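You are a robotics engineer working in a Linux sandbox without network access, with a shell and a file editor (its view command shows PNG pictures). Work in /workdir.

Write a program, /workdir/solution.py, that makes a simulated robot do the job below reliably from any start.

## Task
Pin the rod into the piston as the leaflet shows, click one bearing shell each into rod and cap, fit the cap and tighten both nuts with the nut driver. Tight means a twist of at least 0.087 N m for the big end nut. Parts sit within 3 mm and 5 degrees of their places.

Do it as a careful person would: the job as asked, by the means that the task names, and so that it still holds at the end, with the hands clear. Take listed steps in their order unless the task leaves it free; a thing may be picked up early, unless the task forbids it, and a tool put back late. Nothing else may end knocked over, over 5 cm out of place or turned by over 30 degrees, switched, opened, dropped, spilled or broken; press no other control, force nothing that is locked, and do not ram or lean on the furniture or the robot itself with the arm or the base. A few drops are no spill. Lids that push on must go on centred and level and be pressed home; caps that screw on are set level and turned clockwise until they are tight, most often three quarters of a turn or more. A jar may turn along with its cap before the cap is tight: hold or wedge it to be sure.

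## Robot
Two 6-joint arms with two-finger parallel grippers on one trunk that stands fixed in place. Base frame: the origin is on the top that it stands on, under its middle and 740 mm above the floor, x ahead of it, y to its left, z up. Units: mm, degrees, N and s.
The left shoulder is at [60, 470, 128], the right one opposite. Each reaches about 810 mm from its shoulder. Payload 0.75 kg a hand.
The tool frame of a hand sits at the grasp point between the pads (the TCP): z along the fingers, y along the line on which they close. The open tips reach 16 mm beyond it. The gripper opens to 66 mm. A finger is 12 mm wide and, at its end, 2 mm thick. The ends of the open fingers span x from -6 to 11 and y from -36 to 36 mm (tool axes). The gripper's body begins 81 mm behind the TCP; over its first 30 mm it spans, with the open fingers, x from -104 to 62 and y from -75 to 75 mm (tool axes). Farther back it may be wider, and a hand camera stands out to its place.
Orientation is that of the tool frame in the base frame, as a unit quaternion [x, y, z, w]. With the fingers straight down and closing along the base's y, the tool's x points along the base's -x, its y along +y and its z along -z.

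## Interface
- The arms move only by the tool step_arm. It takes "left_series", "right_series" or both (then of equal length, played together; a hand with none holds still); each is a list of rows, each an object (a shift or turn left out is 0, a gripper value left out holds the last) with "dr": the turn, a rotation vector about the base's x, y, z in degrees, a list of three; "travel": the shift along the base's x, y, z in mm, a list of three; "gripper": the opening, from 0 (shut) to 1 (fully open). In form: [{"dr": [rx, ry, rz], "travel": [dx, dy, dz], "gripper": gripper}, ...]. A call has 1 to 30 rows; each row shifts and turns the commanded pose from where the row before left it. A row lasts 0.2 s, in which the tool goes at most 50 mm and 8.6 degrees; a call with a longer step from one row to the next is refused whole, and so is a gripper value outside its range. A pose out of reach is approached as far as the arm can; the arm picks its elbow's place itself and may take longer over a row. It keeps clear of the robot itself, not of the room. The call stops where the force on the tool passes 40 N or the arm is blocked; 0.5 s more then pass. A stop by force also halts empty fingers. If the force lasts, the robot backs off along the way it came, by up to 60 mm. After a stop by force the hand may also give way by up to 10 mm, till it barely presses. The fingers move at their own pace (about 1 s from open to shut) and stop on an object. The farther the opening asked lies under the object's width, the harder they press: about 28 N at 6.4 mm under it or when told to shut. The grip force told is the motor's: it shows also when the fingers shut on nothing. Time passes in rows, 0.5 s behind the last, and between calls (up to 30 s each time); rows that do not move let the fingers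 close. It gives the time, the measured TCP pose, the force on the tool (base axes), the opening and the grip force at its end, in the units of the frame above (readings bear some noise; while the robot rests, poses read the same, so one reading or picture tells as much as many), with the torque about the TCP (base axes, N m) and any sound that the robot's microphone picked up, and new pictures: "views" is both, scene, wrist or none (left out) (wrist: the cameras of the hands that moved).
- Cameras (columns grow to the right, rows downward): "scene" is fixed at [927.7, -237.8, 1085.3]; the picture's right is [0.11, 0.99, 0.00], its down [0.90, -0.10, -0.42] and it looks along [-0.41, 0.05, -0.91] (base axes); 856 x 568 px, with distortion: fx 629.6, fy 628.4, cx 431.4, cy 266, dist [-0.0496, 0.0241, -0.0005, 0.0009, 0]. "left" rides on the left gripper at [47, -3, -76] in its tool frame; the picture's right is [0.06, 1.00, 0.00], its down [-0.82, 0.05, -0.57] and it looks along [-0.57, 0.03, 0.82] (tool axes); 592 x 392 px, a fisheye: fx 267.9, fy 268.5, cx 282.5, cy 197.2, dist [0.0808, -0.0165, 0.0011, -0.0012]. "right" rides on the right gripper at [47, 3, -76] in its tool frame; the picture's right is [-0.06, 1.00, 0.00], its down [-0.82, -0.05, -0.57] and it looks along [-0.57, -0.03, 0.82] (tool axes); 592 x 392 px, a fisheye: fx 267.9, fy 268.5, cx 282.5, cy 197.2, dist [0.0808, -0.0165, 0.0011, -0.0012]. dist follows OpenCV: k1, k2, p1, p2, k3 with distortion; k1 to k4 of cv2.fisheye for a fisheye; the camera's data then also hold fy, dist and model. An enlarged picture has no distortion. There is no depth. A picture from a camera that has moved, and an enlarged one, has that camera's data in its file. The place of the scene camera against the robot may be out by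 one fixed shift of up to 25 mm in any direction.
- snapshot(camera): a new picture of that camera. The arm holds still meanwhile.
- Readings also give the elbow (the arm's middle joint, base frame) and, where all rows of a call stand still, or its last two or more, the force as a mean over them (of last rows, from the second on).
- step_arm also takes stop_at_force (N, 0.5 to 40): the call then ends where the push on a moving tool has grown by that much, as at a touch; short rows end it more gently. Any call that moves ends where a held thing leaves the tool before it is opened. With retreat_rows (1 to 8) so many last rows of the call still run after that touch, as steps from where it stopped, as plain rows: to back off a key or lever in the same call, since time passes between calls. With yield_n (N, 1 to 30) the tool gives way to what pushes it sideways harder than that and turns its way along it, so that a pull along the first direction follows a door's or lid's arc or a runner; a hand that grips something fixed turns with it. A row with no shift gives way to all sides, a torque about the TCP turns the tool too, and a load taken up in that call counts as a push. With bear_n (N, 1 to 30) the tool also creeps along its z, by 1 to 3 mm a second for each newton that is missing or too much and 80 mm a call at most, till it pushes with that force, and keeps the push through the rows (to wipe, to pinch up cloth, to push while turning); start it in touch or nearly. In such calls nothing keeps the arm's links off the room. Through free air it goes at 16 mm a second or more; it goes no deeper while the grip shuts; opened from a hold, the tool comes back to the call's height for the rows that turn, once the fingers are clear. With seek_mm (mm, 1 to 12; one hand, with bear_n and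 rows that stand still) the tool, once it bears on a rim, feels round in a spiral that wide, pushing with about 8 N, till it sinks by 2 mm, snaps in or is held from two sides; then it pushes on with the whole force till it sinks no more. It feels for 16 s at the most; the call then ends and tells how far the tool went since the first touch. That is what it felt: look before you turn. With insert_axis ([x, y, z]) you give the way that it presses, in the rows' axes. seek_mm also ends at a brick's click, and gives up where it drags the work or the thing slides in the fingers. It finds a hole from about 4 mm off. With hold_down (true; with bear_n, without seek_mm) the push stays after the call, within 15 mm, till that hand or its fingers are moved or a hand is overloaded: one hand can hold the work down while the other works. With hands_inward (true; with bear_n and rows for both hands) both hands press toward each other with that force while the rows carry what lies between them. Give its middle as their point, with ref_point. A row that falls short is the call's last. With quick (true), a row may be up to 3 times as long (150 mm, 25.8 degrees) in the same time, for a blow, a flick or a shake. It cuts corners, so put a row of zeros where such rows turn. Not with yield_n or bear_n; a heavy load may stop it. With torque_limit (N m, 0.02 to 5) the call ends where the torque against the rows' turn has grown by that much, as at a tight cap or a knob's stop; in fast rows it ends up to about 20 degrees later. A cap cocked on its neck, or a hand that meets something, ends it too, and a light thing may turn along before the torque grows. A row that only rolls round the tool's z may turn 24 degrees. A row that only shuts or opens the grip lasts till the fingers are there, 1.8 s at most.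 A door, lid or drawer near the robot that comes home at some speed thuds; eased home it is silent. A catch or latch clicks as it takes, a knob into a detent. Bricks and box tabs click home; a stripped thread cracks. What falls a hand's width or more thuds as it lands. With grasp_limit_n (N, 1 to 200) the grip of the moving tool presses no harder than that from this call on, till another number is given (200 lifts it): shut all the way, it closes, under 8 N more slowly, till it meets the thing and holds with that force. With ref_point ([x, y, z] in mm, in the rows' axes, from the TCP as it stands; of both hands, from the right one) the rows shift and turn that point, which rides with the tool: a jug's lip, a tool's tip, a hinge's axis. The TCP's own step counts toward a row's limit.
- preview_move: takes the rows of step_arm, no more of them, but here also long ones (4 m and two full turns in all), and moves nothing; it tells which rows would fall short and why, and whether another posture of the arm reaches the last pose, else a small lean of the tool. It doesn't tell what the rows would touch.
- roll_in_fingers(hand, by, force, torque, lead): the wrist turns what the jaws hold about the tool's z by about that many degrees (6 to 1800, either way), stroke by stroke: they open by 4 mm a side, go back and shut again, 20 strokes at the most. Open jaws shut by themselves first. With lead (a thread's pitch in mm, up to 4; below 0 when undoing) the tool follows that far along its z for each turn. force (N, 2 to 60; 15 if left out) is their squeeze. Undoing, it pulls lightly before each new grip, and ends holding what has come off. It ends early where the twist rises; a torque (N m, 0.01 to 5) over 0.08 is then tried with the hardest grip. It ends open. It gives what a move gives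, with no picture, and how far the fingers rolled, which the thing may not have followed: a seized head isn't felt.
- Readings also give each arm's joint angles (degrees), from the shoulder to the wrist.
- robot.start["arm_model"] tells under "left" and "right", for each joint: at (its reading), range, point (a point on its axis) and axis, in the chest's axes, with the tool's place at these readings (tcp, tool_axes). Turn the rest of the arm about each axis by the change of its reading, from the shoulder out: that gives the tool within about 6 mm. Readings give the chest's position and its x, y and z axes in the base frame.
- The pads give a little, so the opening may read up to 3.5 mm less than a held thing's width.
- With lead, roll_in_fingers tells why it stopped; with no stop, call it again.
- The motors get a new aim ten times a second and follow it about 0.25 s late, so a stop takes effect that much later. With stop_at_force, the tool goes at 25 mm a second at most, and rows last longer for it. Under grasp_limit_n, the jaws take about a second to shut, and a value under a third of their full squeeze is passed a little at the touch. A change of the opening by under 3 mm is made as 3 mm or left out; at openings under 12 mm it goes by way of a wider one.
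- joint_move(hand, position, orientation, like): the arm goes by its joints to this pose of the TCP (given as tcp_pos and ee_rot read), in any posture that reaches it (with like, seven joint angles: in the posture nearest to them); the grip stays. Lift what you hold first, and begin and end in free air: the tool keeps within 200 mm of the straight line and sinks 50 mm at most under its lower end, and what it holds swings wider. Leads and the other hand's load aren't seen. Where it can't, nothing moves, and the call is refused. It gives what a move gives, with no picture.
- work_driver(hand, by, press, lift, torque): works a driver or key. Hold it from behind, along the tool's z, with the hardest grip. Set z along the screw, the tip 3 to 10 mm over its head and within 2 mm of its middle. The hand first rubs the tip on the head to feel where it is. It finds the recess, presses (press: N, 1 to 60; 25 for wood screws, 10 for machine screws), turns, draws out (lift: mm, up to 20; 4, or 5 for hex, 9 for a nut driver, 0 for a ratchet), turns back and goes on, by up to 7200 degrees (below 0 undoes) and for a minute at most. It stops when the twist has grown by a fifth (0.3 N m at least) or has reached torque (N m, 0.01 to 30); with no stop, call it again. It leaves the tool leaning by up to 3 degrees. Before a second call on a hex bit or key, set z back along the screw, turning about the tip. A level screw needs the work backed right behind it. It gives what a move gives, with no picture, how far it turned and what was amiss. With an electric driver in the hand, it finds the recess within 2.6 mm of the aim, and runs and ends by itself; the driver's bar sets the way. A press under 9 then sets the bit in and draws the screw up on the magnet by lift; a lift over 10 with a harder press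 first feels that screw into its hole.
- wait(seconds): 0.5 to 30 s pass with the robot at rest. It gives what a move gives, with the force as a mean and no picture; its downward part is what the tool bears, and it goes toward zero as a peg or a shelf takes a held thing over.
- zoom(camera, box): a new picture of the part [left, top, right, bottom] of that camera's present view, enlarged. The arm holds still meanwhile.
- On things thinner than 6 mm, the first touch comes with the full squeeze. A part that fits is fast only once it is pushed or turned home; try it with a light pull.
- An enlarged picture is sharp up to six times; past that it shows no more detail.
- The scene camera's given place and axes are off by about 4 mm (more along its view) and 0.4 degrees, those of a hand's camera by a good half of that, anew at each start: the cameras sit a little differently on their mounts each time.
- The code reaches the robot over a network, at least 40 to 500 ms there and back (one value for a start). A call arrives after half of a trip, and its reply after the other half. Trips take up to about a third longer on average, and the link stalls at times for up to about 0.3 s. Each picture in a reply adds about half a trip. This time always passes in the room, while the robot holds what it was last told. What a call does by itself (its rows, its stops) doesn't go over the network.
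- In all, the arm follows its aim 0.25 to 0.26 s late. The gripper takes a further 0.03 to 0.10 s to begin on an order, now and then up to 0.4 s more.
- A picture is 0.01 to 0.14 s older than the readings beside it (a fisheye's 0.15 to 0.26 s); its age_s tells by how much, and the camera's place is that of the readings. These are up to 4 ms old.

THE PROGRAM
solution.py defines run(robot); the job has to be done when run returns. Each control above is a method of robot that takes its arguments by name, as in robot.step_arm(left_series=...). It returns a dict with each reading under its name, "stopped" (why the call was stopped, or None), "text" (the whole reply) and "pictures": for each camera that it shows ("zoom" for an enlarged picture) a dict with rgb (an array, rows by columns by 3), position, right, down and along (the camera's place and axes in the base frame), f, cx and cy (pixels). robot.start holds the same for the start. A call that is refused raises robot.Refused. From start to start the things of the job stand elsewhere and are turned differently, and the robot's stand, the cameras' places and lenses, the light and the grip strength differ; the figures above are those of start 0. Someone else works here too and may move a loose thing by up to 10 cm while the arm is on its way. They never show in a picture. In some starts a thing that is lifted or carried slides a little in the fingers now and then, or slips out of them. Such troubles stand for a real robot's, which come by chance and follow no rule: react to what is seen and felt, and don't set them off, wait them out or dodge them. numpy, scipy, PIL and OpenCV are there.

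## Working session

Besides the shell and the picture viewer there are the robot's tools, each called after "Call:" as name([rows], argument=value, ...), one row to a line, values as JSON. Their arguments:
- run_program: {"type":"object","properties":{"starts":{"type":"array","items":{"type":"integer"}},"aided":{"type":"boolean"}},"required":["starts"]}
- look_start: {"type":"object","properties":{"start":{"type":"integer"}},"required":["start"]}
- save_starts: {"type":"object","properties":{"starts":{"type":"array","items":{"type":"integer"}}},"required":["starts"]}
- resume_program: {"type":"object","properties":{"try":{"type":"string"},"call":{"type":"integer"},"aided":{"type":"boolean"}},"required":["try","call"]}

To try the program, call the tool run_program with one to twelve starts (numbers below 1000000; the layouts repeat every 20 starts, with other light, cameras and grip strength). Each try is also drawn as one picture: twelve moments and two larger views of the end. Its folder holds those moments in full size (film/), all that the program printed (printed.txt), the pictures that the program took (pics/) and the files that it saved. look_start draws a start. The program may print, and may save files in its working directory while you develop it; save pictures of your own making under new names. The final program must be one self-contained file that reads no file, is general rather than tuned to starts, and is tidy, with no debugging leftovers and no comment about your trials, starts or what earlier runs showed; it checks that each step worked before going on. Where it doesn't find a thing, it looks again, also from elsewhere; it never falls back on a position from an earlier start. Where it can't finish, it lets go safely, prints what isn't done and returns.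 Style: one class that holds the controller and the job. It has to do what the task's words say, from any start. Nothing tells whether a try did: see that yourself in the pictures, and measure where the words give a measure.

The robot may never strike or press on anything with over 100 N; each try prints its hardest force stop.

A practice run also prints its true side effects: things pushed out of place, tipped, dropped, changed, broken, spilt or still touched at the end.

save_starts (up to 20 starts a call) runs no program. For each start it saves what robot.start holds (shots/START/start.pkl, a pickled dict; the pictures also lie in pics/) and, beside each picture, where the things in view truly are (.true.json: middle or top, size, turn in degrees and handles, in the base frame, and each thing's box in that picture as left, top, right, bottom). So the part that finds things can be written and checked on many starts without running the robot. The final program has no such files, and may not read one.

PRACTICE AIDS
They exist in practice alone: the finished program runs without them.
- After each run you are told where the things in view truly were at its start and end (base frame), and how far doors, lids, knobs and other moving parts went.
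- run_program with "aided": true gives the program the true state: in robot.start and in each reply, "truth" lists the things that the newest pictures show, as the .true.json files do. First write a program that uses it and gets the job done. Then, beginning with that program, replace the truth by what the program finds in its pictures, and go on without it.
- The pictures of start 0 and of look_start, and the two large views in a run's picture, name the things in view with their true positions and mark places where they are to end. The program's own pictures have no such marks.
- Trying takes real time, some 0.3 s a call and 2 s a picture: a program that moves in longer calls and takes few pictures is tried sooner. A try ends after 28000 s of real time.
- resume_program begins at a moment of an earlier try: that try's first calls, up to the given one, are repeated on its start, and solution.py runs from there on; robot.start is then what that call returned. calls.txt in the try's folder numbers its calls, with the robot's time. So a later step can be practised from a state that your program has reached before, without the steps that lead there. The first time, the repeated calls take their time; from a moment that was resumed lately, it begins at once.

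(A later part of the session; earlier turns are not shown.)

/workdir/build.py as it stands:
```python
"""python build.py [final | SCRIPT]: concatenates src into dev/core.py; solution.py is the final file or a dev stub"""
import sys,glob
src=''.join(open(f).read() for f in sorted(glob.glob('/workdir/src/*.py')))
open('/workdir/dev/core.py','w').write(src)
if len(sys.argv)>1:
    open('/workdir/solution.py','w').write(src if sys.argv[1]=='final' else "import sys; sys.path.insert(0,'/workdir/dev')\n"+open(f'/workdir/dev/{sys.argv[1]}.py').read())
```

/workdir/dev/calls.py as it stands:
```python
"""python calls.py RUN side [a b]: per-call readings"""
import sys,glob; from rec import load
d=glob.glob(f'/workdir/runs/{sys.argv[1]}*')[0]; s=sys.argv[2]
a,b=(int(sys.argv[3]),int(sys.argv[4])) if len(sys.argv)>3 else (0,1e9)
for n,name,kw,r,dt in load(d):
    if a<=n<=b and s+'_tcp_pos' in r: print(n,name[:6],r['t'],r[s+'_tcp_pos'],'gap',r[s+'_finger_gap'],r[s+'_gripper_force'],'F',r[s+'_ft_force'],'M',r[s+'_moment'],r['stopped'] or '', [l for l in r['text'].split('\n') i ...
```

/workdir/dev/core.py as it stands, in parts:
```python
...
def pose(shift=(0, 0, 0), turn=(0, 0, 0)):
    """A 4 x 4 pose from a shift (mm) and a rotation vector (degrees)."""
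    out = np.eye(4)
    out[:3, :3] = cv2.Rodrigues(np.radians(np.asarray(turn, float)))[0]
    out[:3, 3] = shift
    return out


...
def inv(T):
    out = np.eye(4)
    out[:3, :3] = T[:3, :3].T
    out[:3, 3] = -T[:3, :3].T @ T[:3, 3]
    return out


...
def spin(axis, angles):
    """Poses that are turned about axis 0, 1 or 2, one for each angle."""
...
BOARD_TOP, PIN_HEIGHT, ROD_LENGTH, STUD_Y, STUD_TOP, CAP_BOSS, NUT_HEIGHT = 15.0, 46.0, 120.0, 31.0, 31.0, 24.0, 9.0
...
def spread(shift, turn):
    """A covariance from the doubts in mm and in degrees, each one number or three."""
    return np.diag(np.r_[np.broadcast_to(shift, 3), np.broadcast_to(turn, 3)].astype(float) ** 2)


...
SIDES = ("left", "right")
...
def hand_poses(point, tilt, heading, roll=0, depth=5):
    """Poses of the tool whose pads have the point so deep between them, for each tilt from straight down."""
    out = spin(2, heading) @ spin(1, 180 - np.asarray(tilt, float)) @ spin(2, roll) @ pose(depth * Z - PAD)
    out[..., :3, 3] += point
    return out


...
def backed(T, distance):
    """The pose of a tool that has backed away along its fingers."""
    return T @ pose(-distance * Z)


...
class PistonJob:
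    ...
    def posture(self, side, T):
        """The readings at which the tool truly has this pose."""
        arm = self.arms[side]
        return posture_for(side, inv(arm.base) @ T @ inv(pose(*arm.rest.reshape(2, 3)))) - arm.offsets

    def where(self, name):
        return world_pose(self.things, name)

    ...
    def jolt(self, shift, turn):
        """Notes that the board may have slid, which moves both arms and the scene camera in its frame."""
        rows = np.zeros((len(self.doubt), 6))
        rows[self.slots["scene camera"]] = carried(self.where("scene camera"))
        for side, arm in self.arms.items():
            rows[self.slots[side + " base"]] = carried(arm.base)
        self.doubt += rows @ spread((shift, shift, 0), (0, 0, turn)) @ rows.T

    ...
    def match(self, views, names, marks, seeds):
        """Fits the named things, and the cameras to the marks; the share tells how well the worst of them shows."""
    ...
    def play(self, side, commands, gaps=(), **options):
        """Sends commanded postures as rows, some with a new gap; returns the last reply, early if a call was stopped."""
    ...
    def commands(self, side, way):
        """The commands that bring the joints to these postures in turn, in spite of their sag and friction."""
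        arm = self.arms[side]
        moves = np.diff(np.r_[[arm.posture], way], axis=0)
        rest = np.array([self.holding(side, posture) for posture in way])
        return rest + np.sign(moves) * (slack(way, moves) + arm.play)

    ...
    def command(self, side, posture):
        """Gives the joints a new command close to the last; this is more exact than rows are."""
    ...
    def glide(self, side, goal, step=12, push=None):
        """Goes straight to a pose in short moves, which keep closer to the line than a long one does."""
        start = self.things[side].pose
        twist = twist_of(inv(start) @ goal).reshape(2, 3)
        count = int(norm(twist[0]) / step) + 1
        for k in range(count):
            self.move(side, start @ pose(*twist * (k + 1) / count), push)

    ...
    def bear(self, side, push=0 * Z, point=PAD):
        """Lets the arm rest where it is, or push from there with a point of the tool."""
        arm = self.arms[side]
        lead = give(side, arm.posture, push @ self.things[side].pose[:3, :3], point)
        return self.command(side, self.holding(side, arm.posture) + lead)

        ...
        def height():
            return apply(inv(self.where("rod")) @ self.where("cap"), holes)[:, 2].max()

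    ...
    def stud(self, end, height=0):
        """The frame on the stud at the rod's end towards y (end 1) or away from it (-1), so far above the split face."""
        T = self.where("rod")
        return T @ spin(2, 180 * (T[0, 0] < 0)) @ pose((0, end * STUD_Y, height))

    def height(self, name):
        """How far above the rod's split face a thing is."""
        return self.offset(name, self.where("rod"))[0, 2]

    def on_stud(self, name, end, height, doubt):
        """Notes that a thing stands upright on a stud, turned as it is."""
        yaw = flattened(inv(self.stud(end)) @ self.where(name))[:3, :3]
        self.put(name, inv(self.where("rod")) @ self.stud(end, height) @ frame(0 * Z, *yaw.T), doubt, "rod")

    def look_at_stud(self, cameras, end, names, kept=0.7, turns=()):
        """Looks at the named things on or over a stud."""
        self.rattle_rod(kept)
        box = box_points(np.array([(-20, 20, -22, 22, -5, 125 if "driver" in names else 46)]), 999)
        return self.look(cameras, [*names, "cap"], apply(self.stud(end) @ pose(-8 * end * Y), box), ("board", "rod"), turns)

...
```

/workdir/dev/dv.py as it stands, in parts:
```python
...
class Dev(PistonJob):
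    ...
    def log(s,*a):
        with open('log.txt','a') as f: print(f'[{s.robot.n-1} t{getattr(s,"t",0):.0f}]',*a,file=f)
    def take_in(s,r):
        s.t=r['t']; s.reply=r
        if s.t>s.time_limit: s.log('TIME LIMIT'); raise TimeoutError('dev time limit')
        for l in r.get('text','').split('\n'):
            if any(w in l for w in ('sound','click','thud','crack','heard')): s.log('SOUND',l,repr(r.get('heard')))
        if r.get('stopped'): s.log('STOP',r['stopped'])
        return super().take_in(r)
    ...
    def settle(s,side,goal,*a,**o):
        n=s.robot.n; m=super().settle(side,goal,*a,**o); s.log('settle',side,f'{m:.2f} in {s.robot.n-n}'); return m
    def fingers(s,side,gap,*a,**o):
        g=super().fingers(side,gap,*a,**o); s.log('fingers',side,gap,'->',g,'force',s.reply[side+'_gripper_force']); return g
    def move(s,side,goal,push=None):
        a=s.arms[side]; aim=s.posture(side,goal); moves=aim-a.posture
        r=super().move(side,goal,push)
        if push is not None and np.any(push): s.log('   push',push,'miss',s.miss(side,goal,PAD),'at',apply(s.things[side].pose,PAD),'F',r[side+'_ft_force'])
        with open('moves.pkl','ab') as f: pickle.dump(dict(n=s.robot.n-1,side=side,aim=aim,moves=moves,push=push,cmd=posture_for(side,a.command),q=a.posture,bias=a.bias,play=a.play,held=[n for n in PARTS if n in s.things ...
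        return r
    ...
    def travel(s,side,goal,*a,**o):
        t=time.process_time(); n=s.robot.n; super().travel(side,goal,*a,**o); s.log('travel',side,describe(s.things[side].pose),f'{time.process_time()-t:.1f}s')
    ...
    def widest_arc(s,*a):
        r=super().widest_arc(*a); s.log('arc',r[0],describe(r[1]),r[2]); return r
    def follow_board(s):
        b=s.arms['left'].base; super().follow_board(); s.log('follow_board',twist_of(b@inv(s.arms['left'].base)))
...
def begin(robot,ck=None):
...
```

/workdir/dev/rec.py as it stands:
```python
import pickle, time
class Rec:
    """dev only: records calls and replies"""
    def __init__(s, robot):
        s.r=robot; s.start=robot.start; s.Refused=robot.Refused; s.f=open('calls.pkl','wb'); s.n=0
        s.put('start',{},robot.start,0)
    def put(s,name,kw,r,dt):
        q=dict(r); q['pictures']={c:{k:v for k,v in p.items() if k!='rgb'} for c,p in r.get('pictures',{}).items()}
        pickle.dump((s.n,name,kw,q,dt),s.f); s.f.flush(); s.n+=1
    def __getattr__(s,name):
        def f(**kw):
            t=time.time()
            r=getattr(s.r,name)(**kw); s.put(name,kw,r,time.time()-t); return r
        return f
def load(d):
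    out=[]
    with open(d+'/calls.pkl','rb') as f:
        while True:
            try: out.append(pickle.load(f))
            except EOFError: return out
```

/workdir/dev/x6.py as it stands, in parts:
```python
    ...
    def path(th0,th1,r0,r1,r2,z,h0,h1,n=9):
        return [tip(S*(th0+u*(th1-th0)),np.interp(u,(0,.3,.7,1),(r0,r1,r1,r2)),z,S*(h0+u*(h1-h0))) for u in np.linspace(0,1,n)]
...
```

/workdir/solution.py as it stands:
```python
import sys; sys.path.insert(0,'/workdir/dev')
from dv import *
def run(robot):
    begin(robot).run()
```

```bash
cd /workdir/dev; python calls.py 061_start55 right 868 891 2>&1 | grep step_a| cut -c1-200; echo; for s in 47 31; do awk '/STEP 10/,/STEP 12/' ../runs/061_start$s/log.txt | grep -E "stroke|offset driver|STEP|arc" | awk '{ if ($3=="stroke") printf "%s/%s ", $4,$6; else print $0}' | cut -c1-150; done
```

```text
870 step_a 1242.6 [494.9, -35.3, 262.1] gap 27.4 8.6 F [-6.3, -11.3, -2.5] M [0.15, -0.04, 0.15]  []
871 step_a 1246.2 [505.1, -46.4, 244.9] gap 44.2 0.1 F [-12.4, -7.2, -3.4] M [-0.06, -0.13, -0.07]  []
875 step_a 1251.3 [498.0, -49.6, 251.5] gap 27.4 8.6 F [9.9, 7.5, 1.0] M [0.08, 0.12, 0.18]  []
876 step_a 1253.0 [505.6, -47.7, 243.5] gap 44.4 0.2 F [-11.9, -6.3, -2.5] M [-0.14, -0.13, -0.04]  []
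880 step_a 1259.5 [498.0, -51.1, 253.4] gap 27.4 8.3 F [-2.7, -1.0, 0.2] M [0.05, -0.14, -0.09] stopped in row 4 (right hand): the held thing left the tool; the commanded pose is now the measured one 
881 step_a 1261.1 [505.5, -47.8, 254.5] gap 44.4 0.1 F [-11.7, -5.8, -3.1] M [-0.1, -0.1, -0.04]  []
885 step_a 1266.4 [496.6, -51.8, 267.0] gap 27.4 7.2 F [0.5, -0.1, -0.2] M [-0.02, -0.1, -0.02] stopped in row 4 (right hand): the held thing left the tool; the commanded pose is now the measured one 
886 step_a 1268.1 [506.3, -48.4, 254.1] gap 44.5 0.0 F [-12.0, -7.0, -3.7] M [-0.1, -0.08, -0.04]  []
891 step_a 1272.2 [505.8, -48.1, 258.8] gap 44.5 0.1 F [-8.6, -3.5, -5.0] M [0.07, -0.11, -0.14]  []

[720 t1128] === STEP 10 tightening the nut 1
[761 t1184]    offset driver [-0.03 -0.05 -0.45 -0.06 -0.06 -0.04]
[765 t1188]    offset driver [ 0.16  0.39  1.59  0.55 -0.24  0.18]
[768 t1193] arc left tilt 60 head 5 x [-0.5  -0.04 -0.87] at [-4. -0. 61.] 90.0
[772 t1197]    offset driver [-0.02 -0.43  0.05  0.14 -0.05  2.58]
90.0/30.8 90.0/28.8 90.0/30.8 90.0/28.6 [786 t1232]    offset driver [-0.12 -0.07 -0.03  0.02  0.01 -2.39]
90.0/31.2 90.0/28.1 90.0/31.2 90.0/28.3 [797 t1264]    offset driver [-0.04  0.01 -0.05  0.02 -0.01 -1.59]
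90.0/31.2 90.0/28.2 90.0/31.2 90.0/28.1 [808 t1296]    offset driver [ 0.07  0.09 -0.03 -0.01 -0.01 -2.13]
90.0/31.3 90.0/27.6 90.0/31.5 90.0/27.4 [819 t1328]    offset driver [-0.09 -0.4  -0.05  0.08 -0.09 -4.07]
90.0/31.5 90.0/27.4 90.0/31.5 90.0/27.4 [830 t1360]    offset driver [ 0.05  0.34 -0.01 -0.09  0.03  0.51]
90.0/31.5 [835 t1370]    offset driver [ 0.03 -0.02  0.02  0.04  0.03 -1.37]
40/27.4 [840 t1378]    offset driver [ 0.32  0.12 -0.02 -0.15  0.01  3.31]
40/30.9 [845 t1386]    offset driver [-0.25 -0.35  0.02  0.17  0.04 -3.52]
40/30.8 [850 t1395]    offset driver [ 0.02 -0.08  0.02 -0.01  0.05 -1.44]
40/27.4 [855 t1403]    offset driver [-0.41  0.32 -0.06  0.01 -0.22  4.53]
40/30.8 [860 t1411]    offset driver [ 0.38  0.01  0.04 -0.1   0.15 -2.66]
40/28.2 40/28.1 [873 t1434] === STEP 11 tightening the nut 2
[906 t1471]    offset driver [-0.1   0.22  2.8   0.05 -0.03  0.24]
[922 t1489]    offset driver [-0.15 -0.09  0.2  -0.15 -0.09  0.26]
[926 t1492]    offset driver [-0.26  0.15  3.03 -0.1  -0.05 -0.36]
[936 t1503]    offset driver [-0.16  0.28  1.73 -0.12 -0.1   0.51]
[940 t1507]    offset driver [-0.01 -0.05  1.34 -0.19 -0.41  0.1 ]
[943 t1512] arc right tilt 65 head 80 x [-0.07 -0.42 -0.91] at [-1. -5. 61.] 70.0
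[948 t1522]    offset driver [ 1.51 -2.23 -0.4   0.66  0.55 -2.31]
70.0/27.4 70.0/28.2 70.0/29.2 70.0/30.8 [962 t1554]    offset driver [ 0.1  -0.09 -0.01  0.02 -0.09  9.57]
70.0/31.5 70.0/31.2 70.0/29.1 70.0/27.4 [973 t1583]    offset driver [-0.06  0.03 -0.02 -0.01 -0.01 -2.31]
70.0/28.1 70.0/28.9 70.0/30.8 70.0/31.5 70.0/31.0 70.0/29.4 70.0/27.4 70.0/28.2 [995 t1642]    offset driver [ 0.09  0.08  0.03 -0.03 -0.   -0.75]
70.0/29.8 70.0/30.9 70.0/31.5 70.0/30.8 [1006 t1671]    offset driver [-0.08 -0.02 -0.01  0.06 -0.    9.52]
70.0/28.3 70.0/27.4 70.0/28.3 70.0/28.9 [1017 t1701]    offset driver [ 0.03  0.06 -0.04 -0.08 -0.1   6.03]
70.0/30.8 70.0/31.5 70.0/30.9 70.0/28.6 [1028 t1729]    offset driver [-0.09  0.08  0.01  0.01 -0.07  1.02]
70.0/27.4 70.0/28.2 [1035 t1746]    offset driver [ 0.03  0.01  0.01 -0.02 -0.03  3.76]
40/29.2 [1040 t1754]    offset driver [-0.09 -0.03  0.04  0.01  0.06  6.51]
40/28.3 [1045 t1763]    offset driver [-0.09 -0.03 -0.02  0.02 -0.06 -1.23]
40/29.7 40/30.4 40/30.4 40/30.1 [1068 t1805] === STEP 12 putting the driver back
[659 t849] === STEP 10 tightening the nut 1
[696 t893]    offset driver [-0.34 -0.15  2.2  -0.46  0.93 -0.37]
[700 t896]    offset driver [ 0.16 -0.08  1.26  0.22 -0.19 -0.06]
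[703 t900] arc right tilt 60 head 95 x [ 0.04 -0.5  -0.87] at [ 0. -4. 61.] 100.0
[708 t910]    offset driver [-0.07  0.1   0.12 -0.14 -0.11 -1.23]
100.0/28.9 100.0/31.5 100.0/27.4 100.0/30.8 [722 t940]    offset driver [ 0.12 -0.6   0.06  0.02  0.    6.39]
100.0/30.8 100.0/27.4 100.0/30.8 100.0/30.8 [733 t968]    offset driver [ 0.05 -0.17 -0.02  0.06 -0.04  1.21]
100.0/27.4 100.0/30.8 100.0/30.8 100.0/27.7 [744 t997]    offset driver [ 0.07  0.05 -0.02  0.09 -0.04  2.42]
100.0/30.8 100.0/30.8 100.0/27.4 100.0/31.2 [755 t1025]    offset driver [ 0.05 -0.06 -0.08 -0.04  0.07  0.01]
100.0/30.8 100.0/27.7 100.0/30.8 100.0/30.8 [766 t1052]    offset driver [ 0.06  0.04  0.04  0.    0.04 -0.12]
40/27.4 [771 t1060]    offset driver [-0.1  -0.    0.   -0.03  0.04  0.15]
40/30.8 [776 t1066]    offset driver [ 0.04  0.    0.03  0.04  0.06 -3.37]
40/30.8 [781 t1073]    offset driver [ 0.07  0.15  0.05  0.06 -0.07  1.53]
40/28.9 [786 t1080]    offset driver [ 0.11  0.22  0.04 -0.04  0.08 12.95]
40/28.9 40/28.5 [799 t1097] === STEP 11 tightening the nut 2
[828 t1123]    offset driver [-0.09  0.16 -1.26  0.42 -0.1  -0.18]
[832 t1126]    offset driver [-0.1   0.09  1.02  0.13 -0.05 -0.39]
[835 t1130] arc right tilt 50 head 100 x [ 0.11 -0.63 -0.77] at [ 1. -3. 62.] 120.0
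[839 t1136]    offset driver [ 2.94 -0.62 -0.47  0.24  1.21 -0.14]
120.0/27.7 120.0/27.7 120.0/27.4 120.0/27.4 [853 t1169]    offset driver [-0.13  0.01  0.05 -0.05  0.   -4.11]
120.0/27.4 120.0/27.4 120.0/27.4 120.0/27.4 [864 t1201]    offset driver [ 0.02 -0.07 -0.08  0.   -0.01 -0.54]
120.0/27.4 120.0/27.4 120.0/27.4 120.0/27.4 [875 t1232]    offset driver [ 0.01  0.   -0.01  0.01  0.07 -0.12]
120.0/27.4 120.0/27.4 120.0/27.4 120.0/27.4 [886 t1264]    offset driver [-0.05  0.06  0.01 -0.04 -0.01  0.05]
120.0/27.4 [891 t1273]    offset driver [ 0.02 -0.02  0.01  0.02  0.    0.14]
40/27.4 [896 t1280]    offset driver [-0.18 -0.02 -0.01  0.03  0.05  5.27]
40/27.7 40/27.4 [909 t1299] === STEP 12 putting the driver back
```

```bash
cd /workdir; ls -lt dev/*.py | head -12; ls runs/055_start0 | grep -v "look_\|shot_" ; tail -30 runs/055_start0/log.txt | cut -c1-150; cat runs/055_start0/printed.txt | tail; grep -ril "twist\|torque" runs/06[01]*/ --include=*.txt --include=*.json | head
```

```text
-rw-r--r-- 1 agent agent 135783 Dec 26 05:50 dev/core.py
-rw-r--r-- 1 agent agent   3331 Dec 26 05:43 dev/dry.py
-rw-r--r-- 1 agent agent   7041 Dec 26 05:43 dev/dv.py
-rw-r--r-- 1 agent agent    376 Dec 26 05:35 dev/x_pinch.py
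-rw-r--r-- 1 agent agent   2022 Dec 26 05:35 dev/off.py
-rw-r--r-- 1 agent agent   1151 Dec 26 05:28 dev/x_body.py
-rw-r--r-- 1 agent agent    512 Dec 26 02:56 dev/calls.py
-rw-r--r-- 1 agent agent   1799 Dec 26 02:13 dev/e3.py
-rw-r--r-- 1 agent agent     56 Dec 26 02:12 dev/full.py
-rw-r--r-- 1 agent agent   3564 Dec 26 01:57 dev/x4.py
-rw-r--r-- 1 agent agent   1075 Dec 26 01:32 dev/x3.py
-rw-r--r-- 1 agent agent    498 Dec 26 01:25 dev/tm.py
calls.pkl
calls.txt
ck_raised.pkl
ck_seated.pkl
film
film.png
log.txt
moves.pkl
pics
printed.txt
solution.py
[566 t997] one driver [-0.05  0.1  25.21 -0.08  0.01 98.64] rod [  0.74   1.38 165.21]
[567 t1002]    stroke 90 8 gap 31.6 gf 5.8 M [0.05, -0.18, 0.15] F [-10.5, 4.1, 0.3] t 1001.9
[570 t1005] look left scene ok rod:0.92/242 cap:0.94/597 board:0.88/616 driver:0.84/285 0.2s
[570 t1005]       driver [ 0.    0.09  0.06 -0.1  -0.04  4.11]
[570 t1005]       rod [ 0.44  0.69 -0.07 -0.49  0.06 -0.09]
[570 t1005]       left [-0.69 -0.08 -0.22  0.01  0.01 -0.07]
[570 t1005] one driver [-0.01  0.09 25.02 -0.09 -0.04 12.74] rod [  0.81   1.38 165.18]
[571 t1011]    stroke 90 8 gap 29.2 gf 5.6 M [-0.04, -0.11, 0.29] F [-9.0, 0.8, 0.2] t 1010.7
[574 t1014] look left scene ok rod:0.94/241 cap:0.94/616 board:0.87/618 driver:0.72/266 1.3s
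[574 t1014]       driver [ -0.13  -0.01   0.05   0.09  -0.08 -19.65]
[574 t1014]       rod [ 0.79  0.71 -0.02 -0.51 -0.    0.03]
[574 t1014] one driver [ -0.04   0.12  24.82   0.03  -0.13 -96.91] rod [  1.2    1.39 165.21]
[575 t1021]    stroke 90 8 gap 27.2 gf 7.2 M [0.0, -0.21, 0.27] F [-11.2, 2.8, -1.0] t 1020.8
[578 t1024] look left scene FAIL rod:0.29/73 cap:0.32/198 board:0.09/67 driver:0.25/83 1.2s
[578 t1024]       driver [-0.   -0.13 -0.09 -1.03 -3.63  5.42]
[578 t1024]       rod [-2.49 -0.58  0.05  0.07 -0.23 -0.03]
[578 t1024] look left scene FAIL rod:0.45/135 cap:0.94/595 board:0.09/64 driver:0.38/136 2.1s
[578 t1024]       driver [-0.04 -0.1   0.2  -0.84 -4.55  8.55]
[578 t1024]       rod [-3.13  4.11  0.03 -1.62  0.14  0.49]
[578 t1024]       cap [-0.01  0.13  0.01 -0.61 -0.13 -0.04]
[578 t1024] one driver [ -0.     0.    24.57  -0.     0.   173.09] rod [  0.6    0.7  165.26]
[578 t1024] Traceback (most recent call last):
  File "solution.py", line 66, in run
    stroke(T,angle,8); watch('one',15)
                       ~~~~~^^^^^^^^^^
  File "solution.py", line 42, in watch
    if J.last_fit.match[N][0]<0.4: raise Unfinished('lost')
                                   ^^^^^^^^^^^^^^^^^^^^^^^^
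core.Unfinished: lost

checkpoint seated call 511 t 864
checkpoint raised call 546 t 944
```

```bash
cd /workdir/dev; cat > /tmp/p21.py <<'E'
import sys,glob,re; sys.path.insert(0,'/workdir/dev')
from rec import load
for d in sys.argv[1:]:
    calls={n:(name,kw,r) for n,name,kw,r,dt in load(d)}
    print(d); side=None
    L=open(d+'/log.txt').read().split('\n')
    for i,l in enumerate(L):
        m=re.match(r'\[(\d+) t\d+\] (arc (\w+)|stroke (\S+))',l)
        if not m: continue
        if m[3]: side=m[3]; print(' arc',side); continue
        if float(m[4])<=40:
            n=int(m[1])-1; r=calls[n][2]
            if 'grasp_limit_n' not in calls[n][1] or calls[n][1]['grasp_limit_n']==200: n-=1; r=calls[n][2]
            lag=[x for x in L[i+1:i+8] if 'offset driver' in x]
            print('   ',n,'gap',r[side+'_finger_gap'],r[side+'_gripper_force'],'M',r[side+'_moment'],'F',r[side+'_ft_force'],lag[0].split()[-1] if lag else 'STALL',r['stopped'] or '')
E
python /tmp/p21.py ../runs/061_start47 ../runs/061_start31 ../runs/061_start55 ../runs/057_start21 ../runs/057_start27 | cut -c1-130
```

```text
../runs/061_start47
 arc left
 arc right
 arc left
    836 gap 27.4 7.0 M [0.08, 0.09, 0.02] F [9.6, -10.6, 1.3] 3.31] 
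    841 gap 30.9 6.7 M [0.17, 0.14, 0.02] F [9.1, -9.5, 0.8] -3.52] 
    846 gap 30.8 6.4 M [0.2, 0.13, 0.06] F [9.2, -9.8, 2.0] -1.44] 
    851 gap 27.4 6.7 M [0.05, 0.05, 0.02] F [10.7, -11.5, 1.5] 4.53] 
    856 gap 30.8 6.5 M [0.09, 0.09, 0.08] F [11.3, -10.1, 1.2] -2.66] 
    861 gap 28.2 6.4 M [0.18, -0.02, 0.1] F [10.1, -11.3, 0.9] STALL 
    866 gap 28.1 7.3 M [0.16, 0.15, 0.11] F [10.8, -10.5, 1.4] STALL 
 arc right
    1036 gap 29.2 6.6 M [-0.13, 0.24, -0.08] F [9.8, 9.6, 2.5] 6.51] 
    1041 gap 28.3 7.2 M [-0.16, 0.07, -0.02] F [10.1, 11.7, 0.5] -1.23] 
    1046 gap 29.7 7.0 M [-0.15, 0.11, -0.06] F [5.7, 8.0, 0.4] STALL 
    1051 gap 30.4 8.4 M [0.16, 0.05, 0.16] F [13.1, 12.8, 0.7] STALL 
    1056 gap 30.4 7.4 M [0.0, 0.18, 0.13] F [13.0, 11.9, 0.3] STALL 
    1061 gap 30.1 9.1 M [0.22, -0.12, 0.22] F [9.7, 9.3, -0.5] STALL 
../runs/061_start31
 arc left
 arc right
 arc right
    767 gap 27.4 9.1 M [-0.04, 0.19, 0.11] F [9.8, 7.0, 2.9] 0.15] 
    772 gap 30.8 8.4 M [-0.06, 0.16, 0.13] F [9.6, 6.6, 0.9] -3.37] 
    777 gap 30.8 6.1 M [-0.01, 0.09, 0.06] F [9.7, 7.8, 0.9] 1.53] 
    782 gap 28.9 9.3 M [0.05, 0.04, 0.24] F [12.5, 8.2, 0.2] 12.95] 
    787 gap 28.9 5.1 M [0.02, 0.17, 0.19] F [10.7, 7.4, 1.1] STALL 
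    792 gap 28.5 6.9 M [0.07, -0.17, 0.02] F [6.6, 5.9, -0.6] STALL 
 arc right
    892 gap 27.4 9.5 M [-0.03, 0.09, 0.22] F [9.9, 5.9, 2.2] 5.27] 
    897 gap 27.7 8.1 M [-0.01, 0.18, 0.17] F [11.0, 5.5, 2.4] STALL 
    902 gap 27.4 8.1 M [0.1, 0.09, 0.09] F [9.2, 5.4, 1.2] STALL 
../runs/061_start55
 arc left
 arc right
 arc left
    739 gap 30.8 7.7 M [0.1, 0.03, 0.06] F [8.2, -11.9, 0.7] -1.26] 
    744 gap 30.8 6.7 M [0.1, 0.05, 0.09] F [7.9, -11.2, 0.4] 1.44] 
    749 gap 27.4 5.4 M [0.11, 0.04, 0.15] F [7.3, -9.7, 0.3] ] 
    754 gap 28.0 8.7 M [0.27, 0.08, 0.14] F [7.0, -10.1, 2.3] STALL 
    759 gap 28.8 7.2 M [-0.15, -0.17, 0.06] F [8.8, -11.3, -0.5] STALL 
 arc right
    875 gap 27.4 8.6 M [0.08, 0.12, 0.18] F [9.9, 7.5, 1.0] 4.44] 
    880 gap 27.4 8.3 M [0.05, -0.14, -0.09] F [-2.7, -1.0, 0.2] STALL stopped in row 4 (right hand): the held thing left the tool;
    885 gap 27.4 7.2 M [-0.02, -0.1, -0.02] F [0.5, -0.1, -0.2] STALL stopped in row 4 (right hand): the held thing left the tool;
../runs/057_start21
 arc left
 arc left
 arc left
    687 gap 31.1 9.5 M [0.13, 0.06, 0.12] F [9.1, -10.4, -0.7] ] 
    692 gap 30.8 5.0 M [0.1, 0.05, 0.04] F [8.4, -9.3, -0.3] 0.92] 
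    697 gap 27.5 8.3 M [0.08, 0.03, 0.08] F [7.9, -8.9, -1.6] 0.27] 
    702 gap 29.0 6.0 M [0.18, 0.0, 0.17] F [9.9, -12.0, 0.0] STALL 
    707 gap 30.6 8.3 M [0.08, 0.04, 0.37] F [12.4, -13.2, 0.1] STALL 
 arc right
    853 gap 30.4 9.3 M [-0.12, 0.13, -0.01] F [11.1, 10.8, 1.4] ] 
    858 gap 31.0 8.4 M [-0.16, 0.24, 0.01] F [11.0, 10.4, 2.8] 2.98] 
    863 gap 28.8 9.0 M [0.04, 0.15, 0.17] F [12.6, 10.9, 2.1] 9.19] 
    868 gap 28.6 6.4 M [0.02, 0.17, 0.12] F [12.1, 11.3, 2.2] STALL 
    873 gap 28.4 9.5 M [0.07, 0.09, 0.23] F [10.0, 10.1, -0.4] STALL 
../runs/057_start27
 arc left
 arc right
 arc left
    1920 gap 30.8 8.7 M [0.13, 0.04, 0.04] F [8.0, -8.9, -0.3] 1.53] 
    1925 gap 31.0 7.8 M [0.06, 0.05, 0.05] F [7.4, -8.8, -0.1] -0.45] 
    1930 gap 27.5 8.5 M [0.06, 0.01, 0.02] F [8.0, -9.6, 1.2] -0.58] 
    1935 gap 30.8 5.0 M [0.08, 0.01, 0.06] F [7.5, -10.1, 0.0] 2.11] 
    1940 gap 27.7 8.4 M [0.16, -0.06, 0.23] F [9.7, -10.8, 0.2] STALL 
    1945 gap 27.5 7.2 M [0.14, -0.01, 0.11] F [7.9, -9.3, 0.3] STALL 
 arc right
    2018 gap 29.7 7.5 M [-0.11, 0.17, 0.0] F [11.1, 10.3, 1.7] -4.45] 
    2078 gap 27.5 5.1 M [-0.12, 0.17, 0.02] F [9.6, 8.8, 1.2] 3.95] 
    2090 gap 29.0 8.7 M [-0.06, 0.2, 0.01] F [9.6, 8.3, 1.3] 7.96] 
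    2095 gap 28.6 7.3 M [-0.14, 0.16, 0.03] F [10.4, 9.2, 2.4] 0.53] 
    2100 gap 27.9 6.9 M [-0.09, 0.11, 0.0] F [10.9, 10.2, 0.7] STALL 
    2105 gap 28.2 7.5 M [0.25, -0.14, 0.0] F [9.3, 8.4, -0.9] STALL 
```

```bash
cd /workdir; grep -n "checkpoint s1[01]" runs/061_start31/log.txt
cat > dev/x_torque.py <<'E'
from dv import *
def run(robot):
    J=begin(robot,'/workdir/runs/061_start31/ck_s11.pkl'); J.overlays=False; end=1
    J.take_in(J.robot.wait(seconds=0.5))
    tools=hand_poses((0,0,55),range(50,71,5),0,0,9)
    side,T,arc=J.widest_arc(SIDES,J.stud(end,CAP_BOSS+4),tools,44,["driver"])
    J.bear(side); J.follow_board()
    centre=lambda: J.stud(end,J.height('driver'))
    def watch(tag):
        J.on_stud("driver",end,J.height("driver"),spread((0.15,0.15,0.2),(0.3,0.3,9))); J.jolt(0.6,0.1)
        ok=J.look_at_stud([side,'scene'],end,['driver'],0.5,(0,20,-20))
        D=inv(J.stud(end))@J.where('driver')
        J.log('WATCH',tag,ok,'yaw %.1f'%(np.degrees(np.arctan2(D[1,0],D[0,0]))%60),'z %.2f'%D[2,3])
    def slow(a0,a1,force,step=4,looks=()):
        C=centre()
        J.settle(side,C@spin(2,-a0)@T,(C@spin(2,-a0)@T)[:3,2],0.6)
        J.take_in(J.robot.step_arm(**{side+'_series':[{'gripper':20/66},{},{}]},grasp_limit_n=force))
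        for a in np.arange(a0,a1+np.sign(a1-a0)*0.1,step*np.sign(a1-a0))[1:]:
            J.command(side,J.commands(side,J.posture(side,C@spin(2,-a)@T)[None])[0])
            rs=[J.reply]+[J.take_in(J.robot.wait(seconds=0.5)) for _ in range(2)]
            R=J.arms[side].base[:3,:3]; r=J.things[side].pose[:3,3]-C[:3,3]
            M=np.array([R@x[side+'_moment'] for x in rs]); F=np.array([R@x[side+'_ft_force'] for x in rs])
            J.log('SLOW',force,'a %.0f'%a,'Mz',M[:,2],'axis %.3f'%(M[:,2].mean()+np.cross(r,F.mean(0))[2]/1000),'F',F.mean(0).round(1),'gap',J.arms[side].gap,J.reply[side+'_gripper_force'])
            if a in looks: watch(a)
        J.bear(side); J.fingers(side,44); watch('end')
    J.travel(side,backed(centre()@spin(2,-60)@T,35),gap=44); watch('first')
    J.glide(side,centre()@spin(2,-60)@T)
    def back(a): J.play(side,J.commands(side,np.array([J.posture(side,centre()@spin(2,-x)@T) for x in a])))
    slow(60,12,8,6)
    slow(12,96,8,4,(28,44,60,76))
    for f in (8,12,17,28):
        back([60,45,30,20]); slow(20,56,f,4)
        if 'crack' in open('log.txt').read(): break
    J.move(side,backed(J.things[side].pose,35))
E
python build.py x_torque
```

```text
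419:[659 t849] checkpoint s10
516:[799 t1097] checkpoint s11
```

Call:
resume_program(try="061_start31", call=799)

```text
start 31: the program ran to its end; ended at 1445 s after 301 calls; force stops 0; side effects: pr cap on the floor; pr shell0 on the floor; picture: runs/062_start31/film.png
truly, at the start (base frame, mm): forged piston rod middle [435.0, -230.0, 100.0], turned 90.0 degrees; wrist pin middle [565.0, -220.0, 35.0], turned 90.0 degrees; big end cap middle [435.0, 90.0, 34.0], turned 90.0 degrees; bearing shell middle [565.0, -340.0, 35.0], turned 90.0 degrees; bearing shell middle [465.0, -340.0, 35.0], turned 90.0 degrees; big end nut middle [531.0, 128.0, 20.0], turned 174.0 degrees; big end nut middle [644.0, 152.0, 5.0], turned 46.0 degrees; mailer leaflet middle [184.0, -960.0, 173.0], turned 90.0 degrees; stubby nut driver middle [525.0, 210.0, 64.0], turned 90.0 degrees; slipper piston middle [505.0, -70.0, 41.0], turned 90.0 degrees; piston leaflet middle [164.0, -115.0, 133.0], turned 90.0 degrees; piston parts board middle [485.0, -70.0, 81.0], turned 90.0 degrees; cylinder head leaflet middle [-22.0, -960.0, 173.0], turned 90.0 degrees
truly, at the end (base frame, mm): forged piston rod middle [506.0, -69.0, 113.0], turned 89.0 degrees; wrist pin middle [505.0, -71.0, 46.0], turned 89.0 degrees; big end cap middle [854.0, -178.0, -730.0], turned 144.0 degrees; bearing shell middle [852.0, -180.0, -730.0], turned 144.0 degrees; bearing shell middle [505.0, -69.0, 154.0], turned 89.0 degrees; big end nut middle [505.0, -99.0, 200.0], turned 74.0 degrees; stubby nut driver middle [506.0, -36.0, 239.0], turned 58.0 degrees; slipper piston middle [506.0, -70.0, 41.0], turned -91.0 degrees; piston parts board middle [485.0, -70.0,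 81.0], turned 90.0 degrees; piston leaflet middle [164.0, -115.0, 133.0], turned 90.0 degrees
```

```bash
cd /workdir; grep -E "SLOW|WATCH|SOUND|STOP|FAIL" runs/062_start31/log.txt | cut -c1-150 | head -90
```

```text
[807 t1107] look right scene FAIL cap:0.21/116 rod:0.89/204 board:0.90/688 driver:0.84/281 1.2s
[809 t1107] look right scene FAIL cap:0.19/102 rod:0.89/199 board:0.87/663 driver:0.84/282 1.2s
[809 t1107] WATCH first False yaw 27.1 z 24.91
[820 t1124] SLOW 8 a 54 Mz [-0.11 -0.08 -0.07] axis -0.099 F [8.  8.5 1.1] gap 27.7 5.4
[823 t1127] SLOW 8 a 48 Mz [-0.26 -0.22 -0.22] axis -0.235 F [-8.5 -5.3 -0.5] gap 28.5 7.5
[826 t1130] SLOW 8 a 42 Mz [-0.27 -0.3  -0.26] axis -0.281 F [-8.4 -4.9 -0.3] gap 28.9 9.5
[829 t1134] SLOW 8 a 36 Mz [-0.36 -0.39 -0.38] axis -0.386 F [-6.5 -3.  -0.5] gap 29.3 9.8
[832 t1137] SLOW 8 a 30 Mz [-0.26 -0.27 -0.29] axis -0.286 F [-7.8 -4.7 -0. ] gap 29.3 10.2
[835 t1140] SLOW 8 a 24 Mz [-0.2  -0.18 -0.2 ] axis -0.205 F [-7.4 -4.5 -0.5] gap 29.3 9.6
[838 t1144] SLOW 8 a 18 Mz [-0.2  -0.21 -0.17] axis -0.208 F [-7.5 -3.5 -0.1] gap 29.3 10.0
[841 t1147] SLOW 8 a 12 Mz [-0.18 -0.18 -0.19] axis -0.204 F [-9.2 -4.5 -0.9] gap 29.3 10.3
[846 t1150] look right scene FAIL cap:0.20/25 rod:0.89/118 board:0.89/637 driver:0.85/252 1.3s
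[848 t1150] look right scene FAIL cap:0.19/23 rod:0.90/125 board:0.90/640 driver:0.85/246 1.3s
[848 t1150] WATCH end False yaw 7.1 z 24.91
[854 t1162] SLOW 8 a 16 Mz [0.13 0.18 0.17] axis 0.209 F [13.   6.7  1.6] gap 30.0 7.4
[857 t1165] SLOW 8 a 20 Mz [0.15 0.15 0.16] axis 0.198 F [12.1  6.6  0.2] gap 30.0 8.0
[860 t1168] SLOW 8 a 24 Mz [0.18 0.15 0.14] axis 0.199 F [11.   6.8  0.9] gap 30.0 7.7
[863 t1172] SLOW 8 a 28 Mz [0.19 0.21 0.13] axis 0.213 F [11.7  7.1  0.4] gap 30.0 6.8
[866 t1173] look right scene FAIL cap:0.22/82 rod:0.88/191 board:0.90/718 driver:0.85/291 1.2s
[868 t1173] look right scene FAIL cap:0.22/80 rod:0.88/193 board:0.89/709 driver:0.85/293 1.3s
[868 t1173] WATCH 28.0 False yaw 47.1 z 24.91
[871 t1181] SLOW 8 a 32 Mz [0.15 0.15 0.09] axis 0.151 F [10.1  6.8  0.5] gap 27.7 7.2
[874 t1184] SLOW 8 a 36 Mz [0.13 0.1  0.11] axis 0.128 F [ 9.7  6.4 -0. ] gap 27.7 7.8
[877 t1187] SLOW 8 a 40 Mz [0.11 0.11 0.07] axis 0.099 F [9.6 7.2 0.6] gap 27.7 7.1
[880 t1190] SLOW 8 a 44 Mz [0.17 0.14 0.07] axis 0.134 F [9.9 7.1 0.4] gap 27.4 6.2
[883 t1192] look right scene FAIL cap:0.26/125 rod:0.88/201 board:0.90/779 driver:0.86/267 1.4s
[885 t1192] look right scene FAIL cap:0.26/124 rod:0.87/201 board:0.90/777 driver:0.85/264 1.3s
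[885 t1192] WATCH 44.0 False yaw 47.1 z 24.91
[888 t1200] SLOW 8 a 48 Mz [0.12 0.12 0.1 ] axis 0.121 F [ 8.5  5.5 -0.4] gap 27.4 6.2
[891 t1203] SLOW 8 a 52 Mz [0.1  0.12 0.12] axis 0.114 F [ 0.1 -0.3  3.3] gap 27.4 6.2
[894 t1207] SLOW 8 a 56 Mz [0.19 0.18 0.17] axis 0.194 F [-6.1 -6.9 -0.2] gap 27.7 6.8
[897 t1210] SLOW 8 a 60 Mz [0.23 0.25 0.28] axis 0.273 F [-5.9 -7.3 -0.1] gap 27.7 7.2
[900 t1211] look right scene FAIL cap:0.24/122 rod:0.88/199 board:0.90/691 driver:0.80/246 1.2s
[902 t1211] look right scene FAIL cap:0.20/104 rod:0.87/204 board:0.90/690 driver:0.75/251 1.4s
[902 t1211] WATCH 60.0 False yaw 47.1 z 24.91
[905 t1219] SLOW 8 a 64 Mz [0.3  0.31 0.33] axis 0.338 F [-5.7 -7.6  0.1] gap 27.7 7.6
[908 t1223] SLOW 8 a 68 Mz [0.34 0.37 0.36] axis 0.389 F [-5.6 -8.2  0.2] gap 28.1 7.9
[911 t1226] SLOW 8 a 72 Mz [0.32 0.4  0.46] axis 0.429 F [-5.1 -7.7  0.3] gap 28.1 8.5
[914 t1229] SLOW 8 a 76 Mz [0.38 0.42 0.41] axis 0.446 F [-5.5 -8.6 -0. ] gap 28.1 8.5
[917 t1230] look right scene FAIL cap:0.24/145 rod:0.86/197 board:0.88/650 driver:0.79/243 1.3s
[919 t1230] look right scene FAIL cap:0.24/143 rod:0.90/212 board:0.87/636 driver:0.80/243 1.6s
[919 t1230] WATCH 76.0 False yaw 47.1 z 24.91
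[922 t1239] SLOW 8 a 80 Mz [0.37 0.35 0.31] axis 0.386 F [-5.5 -7.4 -0.3] gap 29.3 7.7
[925 t1243] SLOW 8 a 84 Mz [0.43 0.42 0.42] axis 0.478 F [-6.  -8.7 -0.4] gap 30.0 10.1
[928 t1246] SLOW 8 a 88 Mz [0.38 0.36 0.37] axis 0.427 F [-5.8 -9.   0.2] gap 30.8 8.1
[931 t1250] SLOW 8 a 92 Mz [0.32 0.35 0.36] axis 0.409 F [-6.2 -9.6  0.5] gap 31.2 9.7
[934 t1253] SLOW 8 a 96 Mz [0.28 0.3  0.32] axis 0.367 F [-6.  -9.5 -0.3] gap 31.5 6.6
[939 t1256] look right scene FAIL cap:0.26/162 rod:0.87/202 board:0.87/653 driver:0.80/261 1.3s
[941 t1256] look right scene FAIL cap:0.24/154 rod:0.88/206 board:0.87/651 driver:0.84/279 1.6s
[941 t1256] WATCH end False yaw 27.1 z 24.91
[948 t1272] SLOW 8 a 24 Mz [0.34 0.32 0.3 ] axis 0.372 F [13.2  7.4  0.3] gap 30.0 8.6
[951 t1276] SLOW 8 a 28 Mz [0.27 0.32 0.3 ] axis 0.330 F [11.1  6.9 -0.5] gap 30.8 7.3
[954 t1279] SLOW 8 a 32 Mz [0.34 0.29 0.3 ] axis 0.338 F [11.   6.1 -0.1] gap 31.2 7.4
[957 t1282] SLOW 8 a 36 Mz [0.3  0.27 0.26] axis 0.300 F [9.7 6.2 0.2] gap 31.2 8.9
[960 t1286] SLOW 8 a 40 Mz [0.28 0.22 0.21] axis 0.257 F [10.7  6.5  0.1] gap 31.5 9.5
[963 t1289] SLOW 8 a 44 Mz [0.18 0.18 0.12] axis 0.174 F [ 8.7  5.4 -0.5] gap 31.2 8.2
[966 t1292] SLOW 8 a 48 Mz [0.12 0.13 0.12] axis 0.131 F [ 9.2  6.8 -0.3] gap 31.2 7.9
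[969 t1296] SLOW 8 a 52 Mz [0.06 0.06 0.07] axis 0.063 F [ 6.5  5.7 -0.2] gap 30.8 6.6
[972 t1300] SLOW 8 a 56 Mz [ 0.01 -0.02  0.01] axis 0.009 F [-5.2 -4.7  0.4] gap 30.0 5.6
[977 t1303] look right scene FAIL cap:0.27/137 rod:0.88/203 board:0.90/717 driver:0.82/271 1.4s
[979 t1303] look right scene FAIL cap:0.26/133 rod:0.90/207 board:0.90/714 driver:0.85/281 1.3s
[979 t1303] WATCH end False yaw 27.1 z 24.91
[986 t1317] SLOW 12 a 24 Mz [0.38 0.37 0.35] axis 0.405 F [12.3  7.4  0.1] gap 30.0 10.6
[989 t1320] SLOW 12 a 28 Mz [0.46 0.36 0.34] axis 0.419 F [10.9  6.3  0.6] gap 30.4 11.4
[992 t1324] SLOW 12 a 32 Mz [0.43 0.38 0.28] axis 0.391 F [11.8  7.4  1.1] gap 30.8 13.9
[995 t1327] SLOW 12 a 36 Mz [0.42 0.39 0.34] axis 0.400 F [10.1  5.9  0.2] gap 31.2 13.7
[998 t1330] SLOW 12 a 40 Mz [0.36 0.31 0.27] axis 0.330 F [10.8  7.1  0.1] gap 31.2 12.1
[1001 t1334] SLOW 12 a 44 Mz [0.22 0.26 0.23] axis 0.248 F [9.6 6.7 0.1] gap 31.2 11.8
[1004 t1337] SLOW 12 a 48 Mz [0.2  0.19 0.15] axis 0.181 F [8.2 6.6 0.5] gap 30.8 11.7
[1007 t1341] SLOW 12 a 52 Mz [0.07 0.02 0.03] axis 0.038 F [ 5.5  4.7 -0.3] gap 30.4 9.8
[1010 t1344] SLOW 12 a 56 Mz [0.12 0.06 0.06] axis 0.097 F [-6.6 -6.5  0.4] gap 29.6 11.6
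[1015 t1348] look right scene FAIL cap:0.29/139 rod:0.86/188 board:0.90/722 driver:0.84/282 1.0s
[1017 t1348] look right scene FAIL cap:0.26/128 rod:0.89/203 board:0.90/720 driver:0.85/280 1.1s
[1017 t1348] WATCH end False yaw 27.1 z 24.91
[1024 t1361] SLOW 17 a 24 Mz [0.45 0.44 0.4 ] axis 0.473 F [13.3  7.5  0.6] gap 29.6 15.5
[1027 t1364] SLOW 17 a 28 Mz [0.55 0.53 0.48] axis 0.551 F [11.8  6.1  0.4] gap 30.4 17.1
[1030 t1367] SLOW 17 a 32 Mz [0.57 0.52 0.47] axis 0.541 F [10.3  5.8  0.4] gap 30.8 17.9
[1033 t1370] SLOW 17 a 36 Mz [0.54 0.44 0.33] axis 0.450 F [8.5 4.8 0.1] gap 30.8 19.3
[1036 t1374] SLOW 17 a 40 Mz [0.37 0.35 0.31] axis 0.350 F [ 9.9  7.  -0.5] gap 31.2 15.8
[1039 t1378] SLOW 17 a 44 Mz [0.36 0.25 0.19] axis 0.270 F [9.  6.8 0.3] gap 31.2 15.6
[1042 t1381] SLOW 17 a 48 Mz [0.25 0.12 0.12] axis 0.167 F [7.4 4.9 0.2] gap 30.8 15.1
[1045 t1384] SLOW 17 a 52 Mz [0.11 0.16 0.13] axis 0.140 F [-5.6 -5.4 -0.3] gap 30.4 16.3
[1048 t1388] SLOW 17 a 56 Mz [0.1  0.1  0.12] axis 0.118 F [-6.  -6.3 -0.1] gap 29.6 15.5
[1053 t1391] look right scene FAIL cap:0.26/129 rod:0.87/198 board:0.90/726 driver:0.86/284 1.1s
[1055 t1391] look right scene FAIL cap:0.26/127 rod:0.87/197 board:0.90/730 driver:0.87/286 1.3s
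[1055 t1391] WATCH end False yaw 27.1 z 24.91
[1068 t1410] SLOW 28 a 24 Mz [0.7  0.7  0.66] axis 0.725 F [14.7  8.9 -0.3] gap 29.6 25.8
[1071 t1413] SLOW 28 a 28 Mz [0.77 0.75 0.75] axis 0.776 F [11.9  6.8 -0.4] gap 30.0 27.7
[1074 t1416] SLOW 28 a 32 Mz [0.73 0.69 0.67] axis 0.716 F [11.6  6.4 -0. ] gap 30.4 29.4
[1077 t1419] SLOW 28 a 36 Mz [0.64 0.66 0.52] axis 0.620 F [9.7 5.7 0.1] gap 30.8 29.5
```

View /workdir/runs/062_start31/film.png

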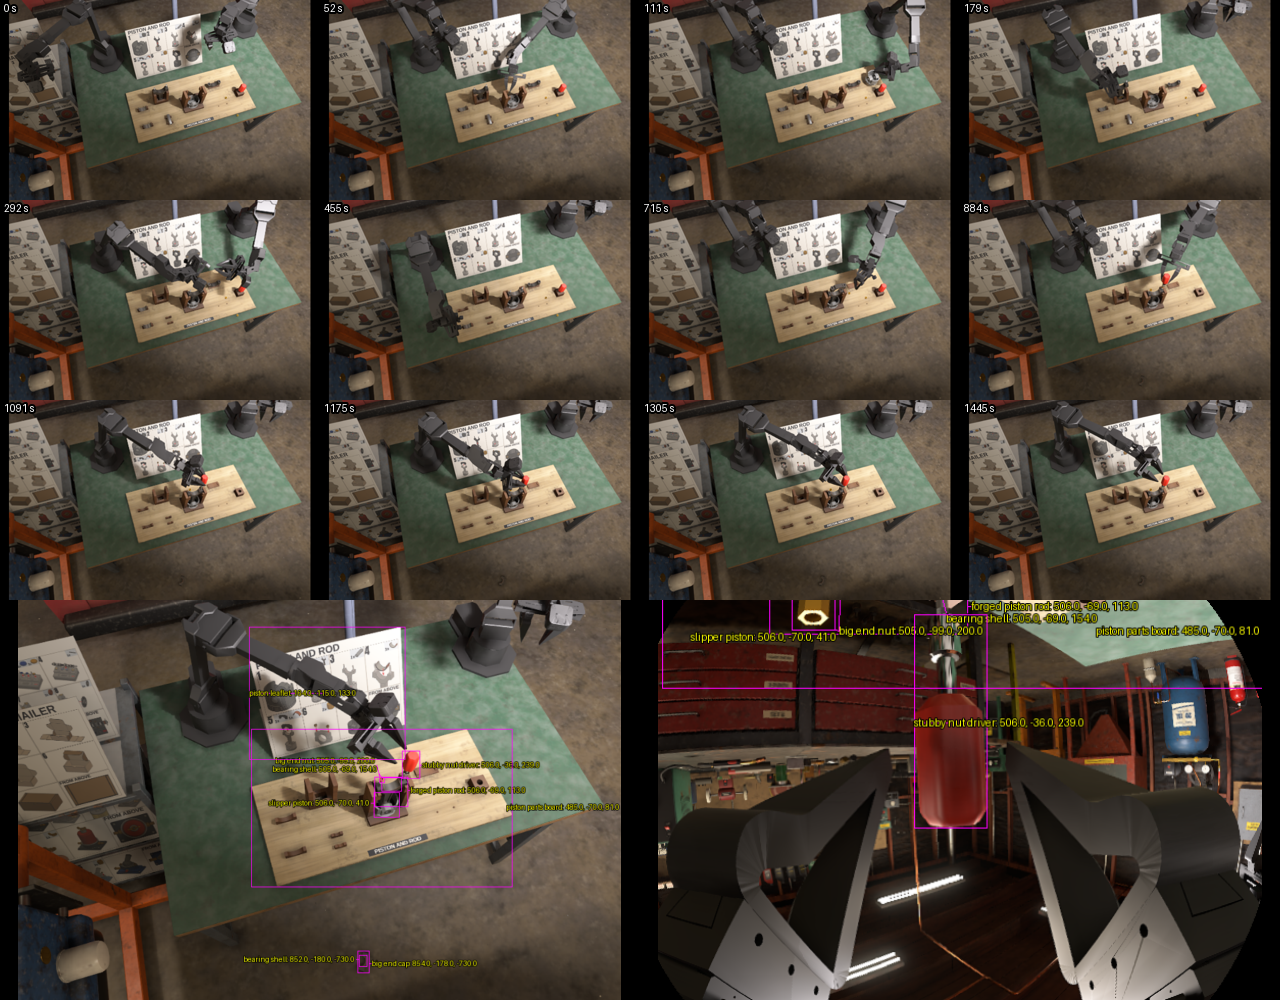

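```bash
cd /workdir; grep -E "SLOW|WATCH|SOUND|STOP" runs/062_start31/log.txt | cut -c1-150 | tail -7
ls pics | head -80; ls runs | head -8; ls runs/00[1-3]*/pics | head -60
```

```text
[1077 t1419] SLOW 28 a 36 Mz [0.64 0.66 0.52] axis 0.620 F [9.7 5.7 0.1] gap 30.8 29.5
[1080 t1423] SLOW 28 a 40 Mz [0.61 0.53 0.53] axis 0.562 F [10.9  7.4 -0.3] gap 30.8 30.0
[1083 t1426] SLOW 28 a 44 Mz [0.5  0.45 0.46] axis 0.472 F [10.2  7.1  0.8] gap 30.8 30.3
[1086 t1429] SLOW 28 a 48 Mz [0.36 0.35 0.32] axis 0.339 F [10.   7.8  0.5] gap 30.4 29.5
[1089 t1433] SLOW 28 a 52 Mz [0.21 0.2  0.19] axis 0.200 F [ 5.5  3.9 -0. ] gap 30.0 27.6
[1092 t1436] SLOW 28 a 56 Mz [0.15 0.14 0.14] axis 0.159 F [-6.1 -7.8 -0.2] gap 29.3 25.6
[1099 t1439] WATCH end False yaw 27.1 z 24.91
all0.png
all1.png
m.png
m2.png
002_start2
003_start11
003_start13
003_start14
003_start17
003_start18
003_start6
003_start8
runs/002_start2/pics:
000_left.json
000_left.png
000_right.json
000_right.png
000_scene.json
000_scene.png
001_zoom.json
001_zoom.png
002_zoom.json
002_zoom.png
003_zoom.json
003_zoom.png
004_zoom.json
004_zoom.png
005_zoom.json
005_zoom.png
006_zoom.json
006_zoom.png
007_zoom.json
007_zoom.png
008_zoom.json
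008_zoom.png
009_zoom.json
009_zoom.png
010_zoom.json
010_zoom.png

runs/003_start11/pics:
000_left.json
000_left.png
000_right.json
000_right.png
000_scene.json
000_scene.png
001_zoom.json
001_zoom.png
002_zoom.json
002_zoom.png
003_zoom.json
003_zoom.png
004_zoom.json
004_zoom.png
005_zoom.json
005_zoom.png
006_zoom.json
006_zoom.png
007_zoom.json
007_zoom.png
008_zoom.json
008_zoom.png
009_zoom.json
009_zoom.png
010_zoom.json
010_zoom.png
011_zoom.json
011_zoom.png

runs/003_start13/pics:
000_left.json
```

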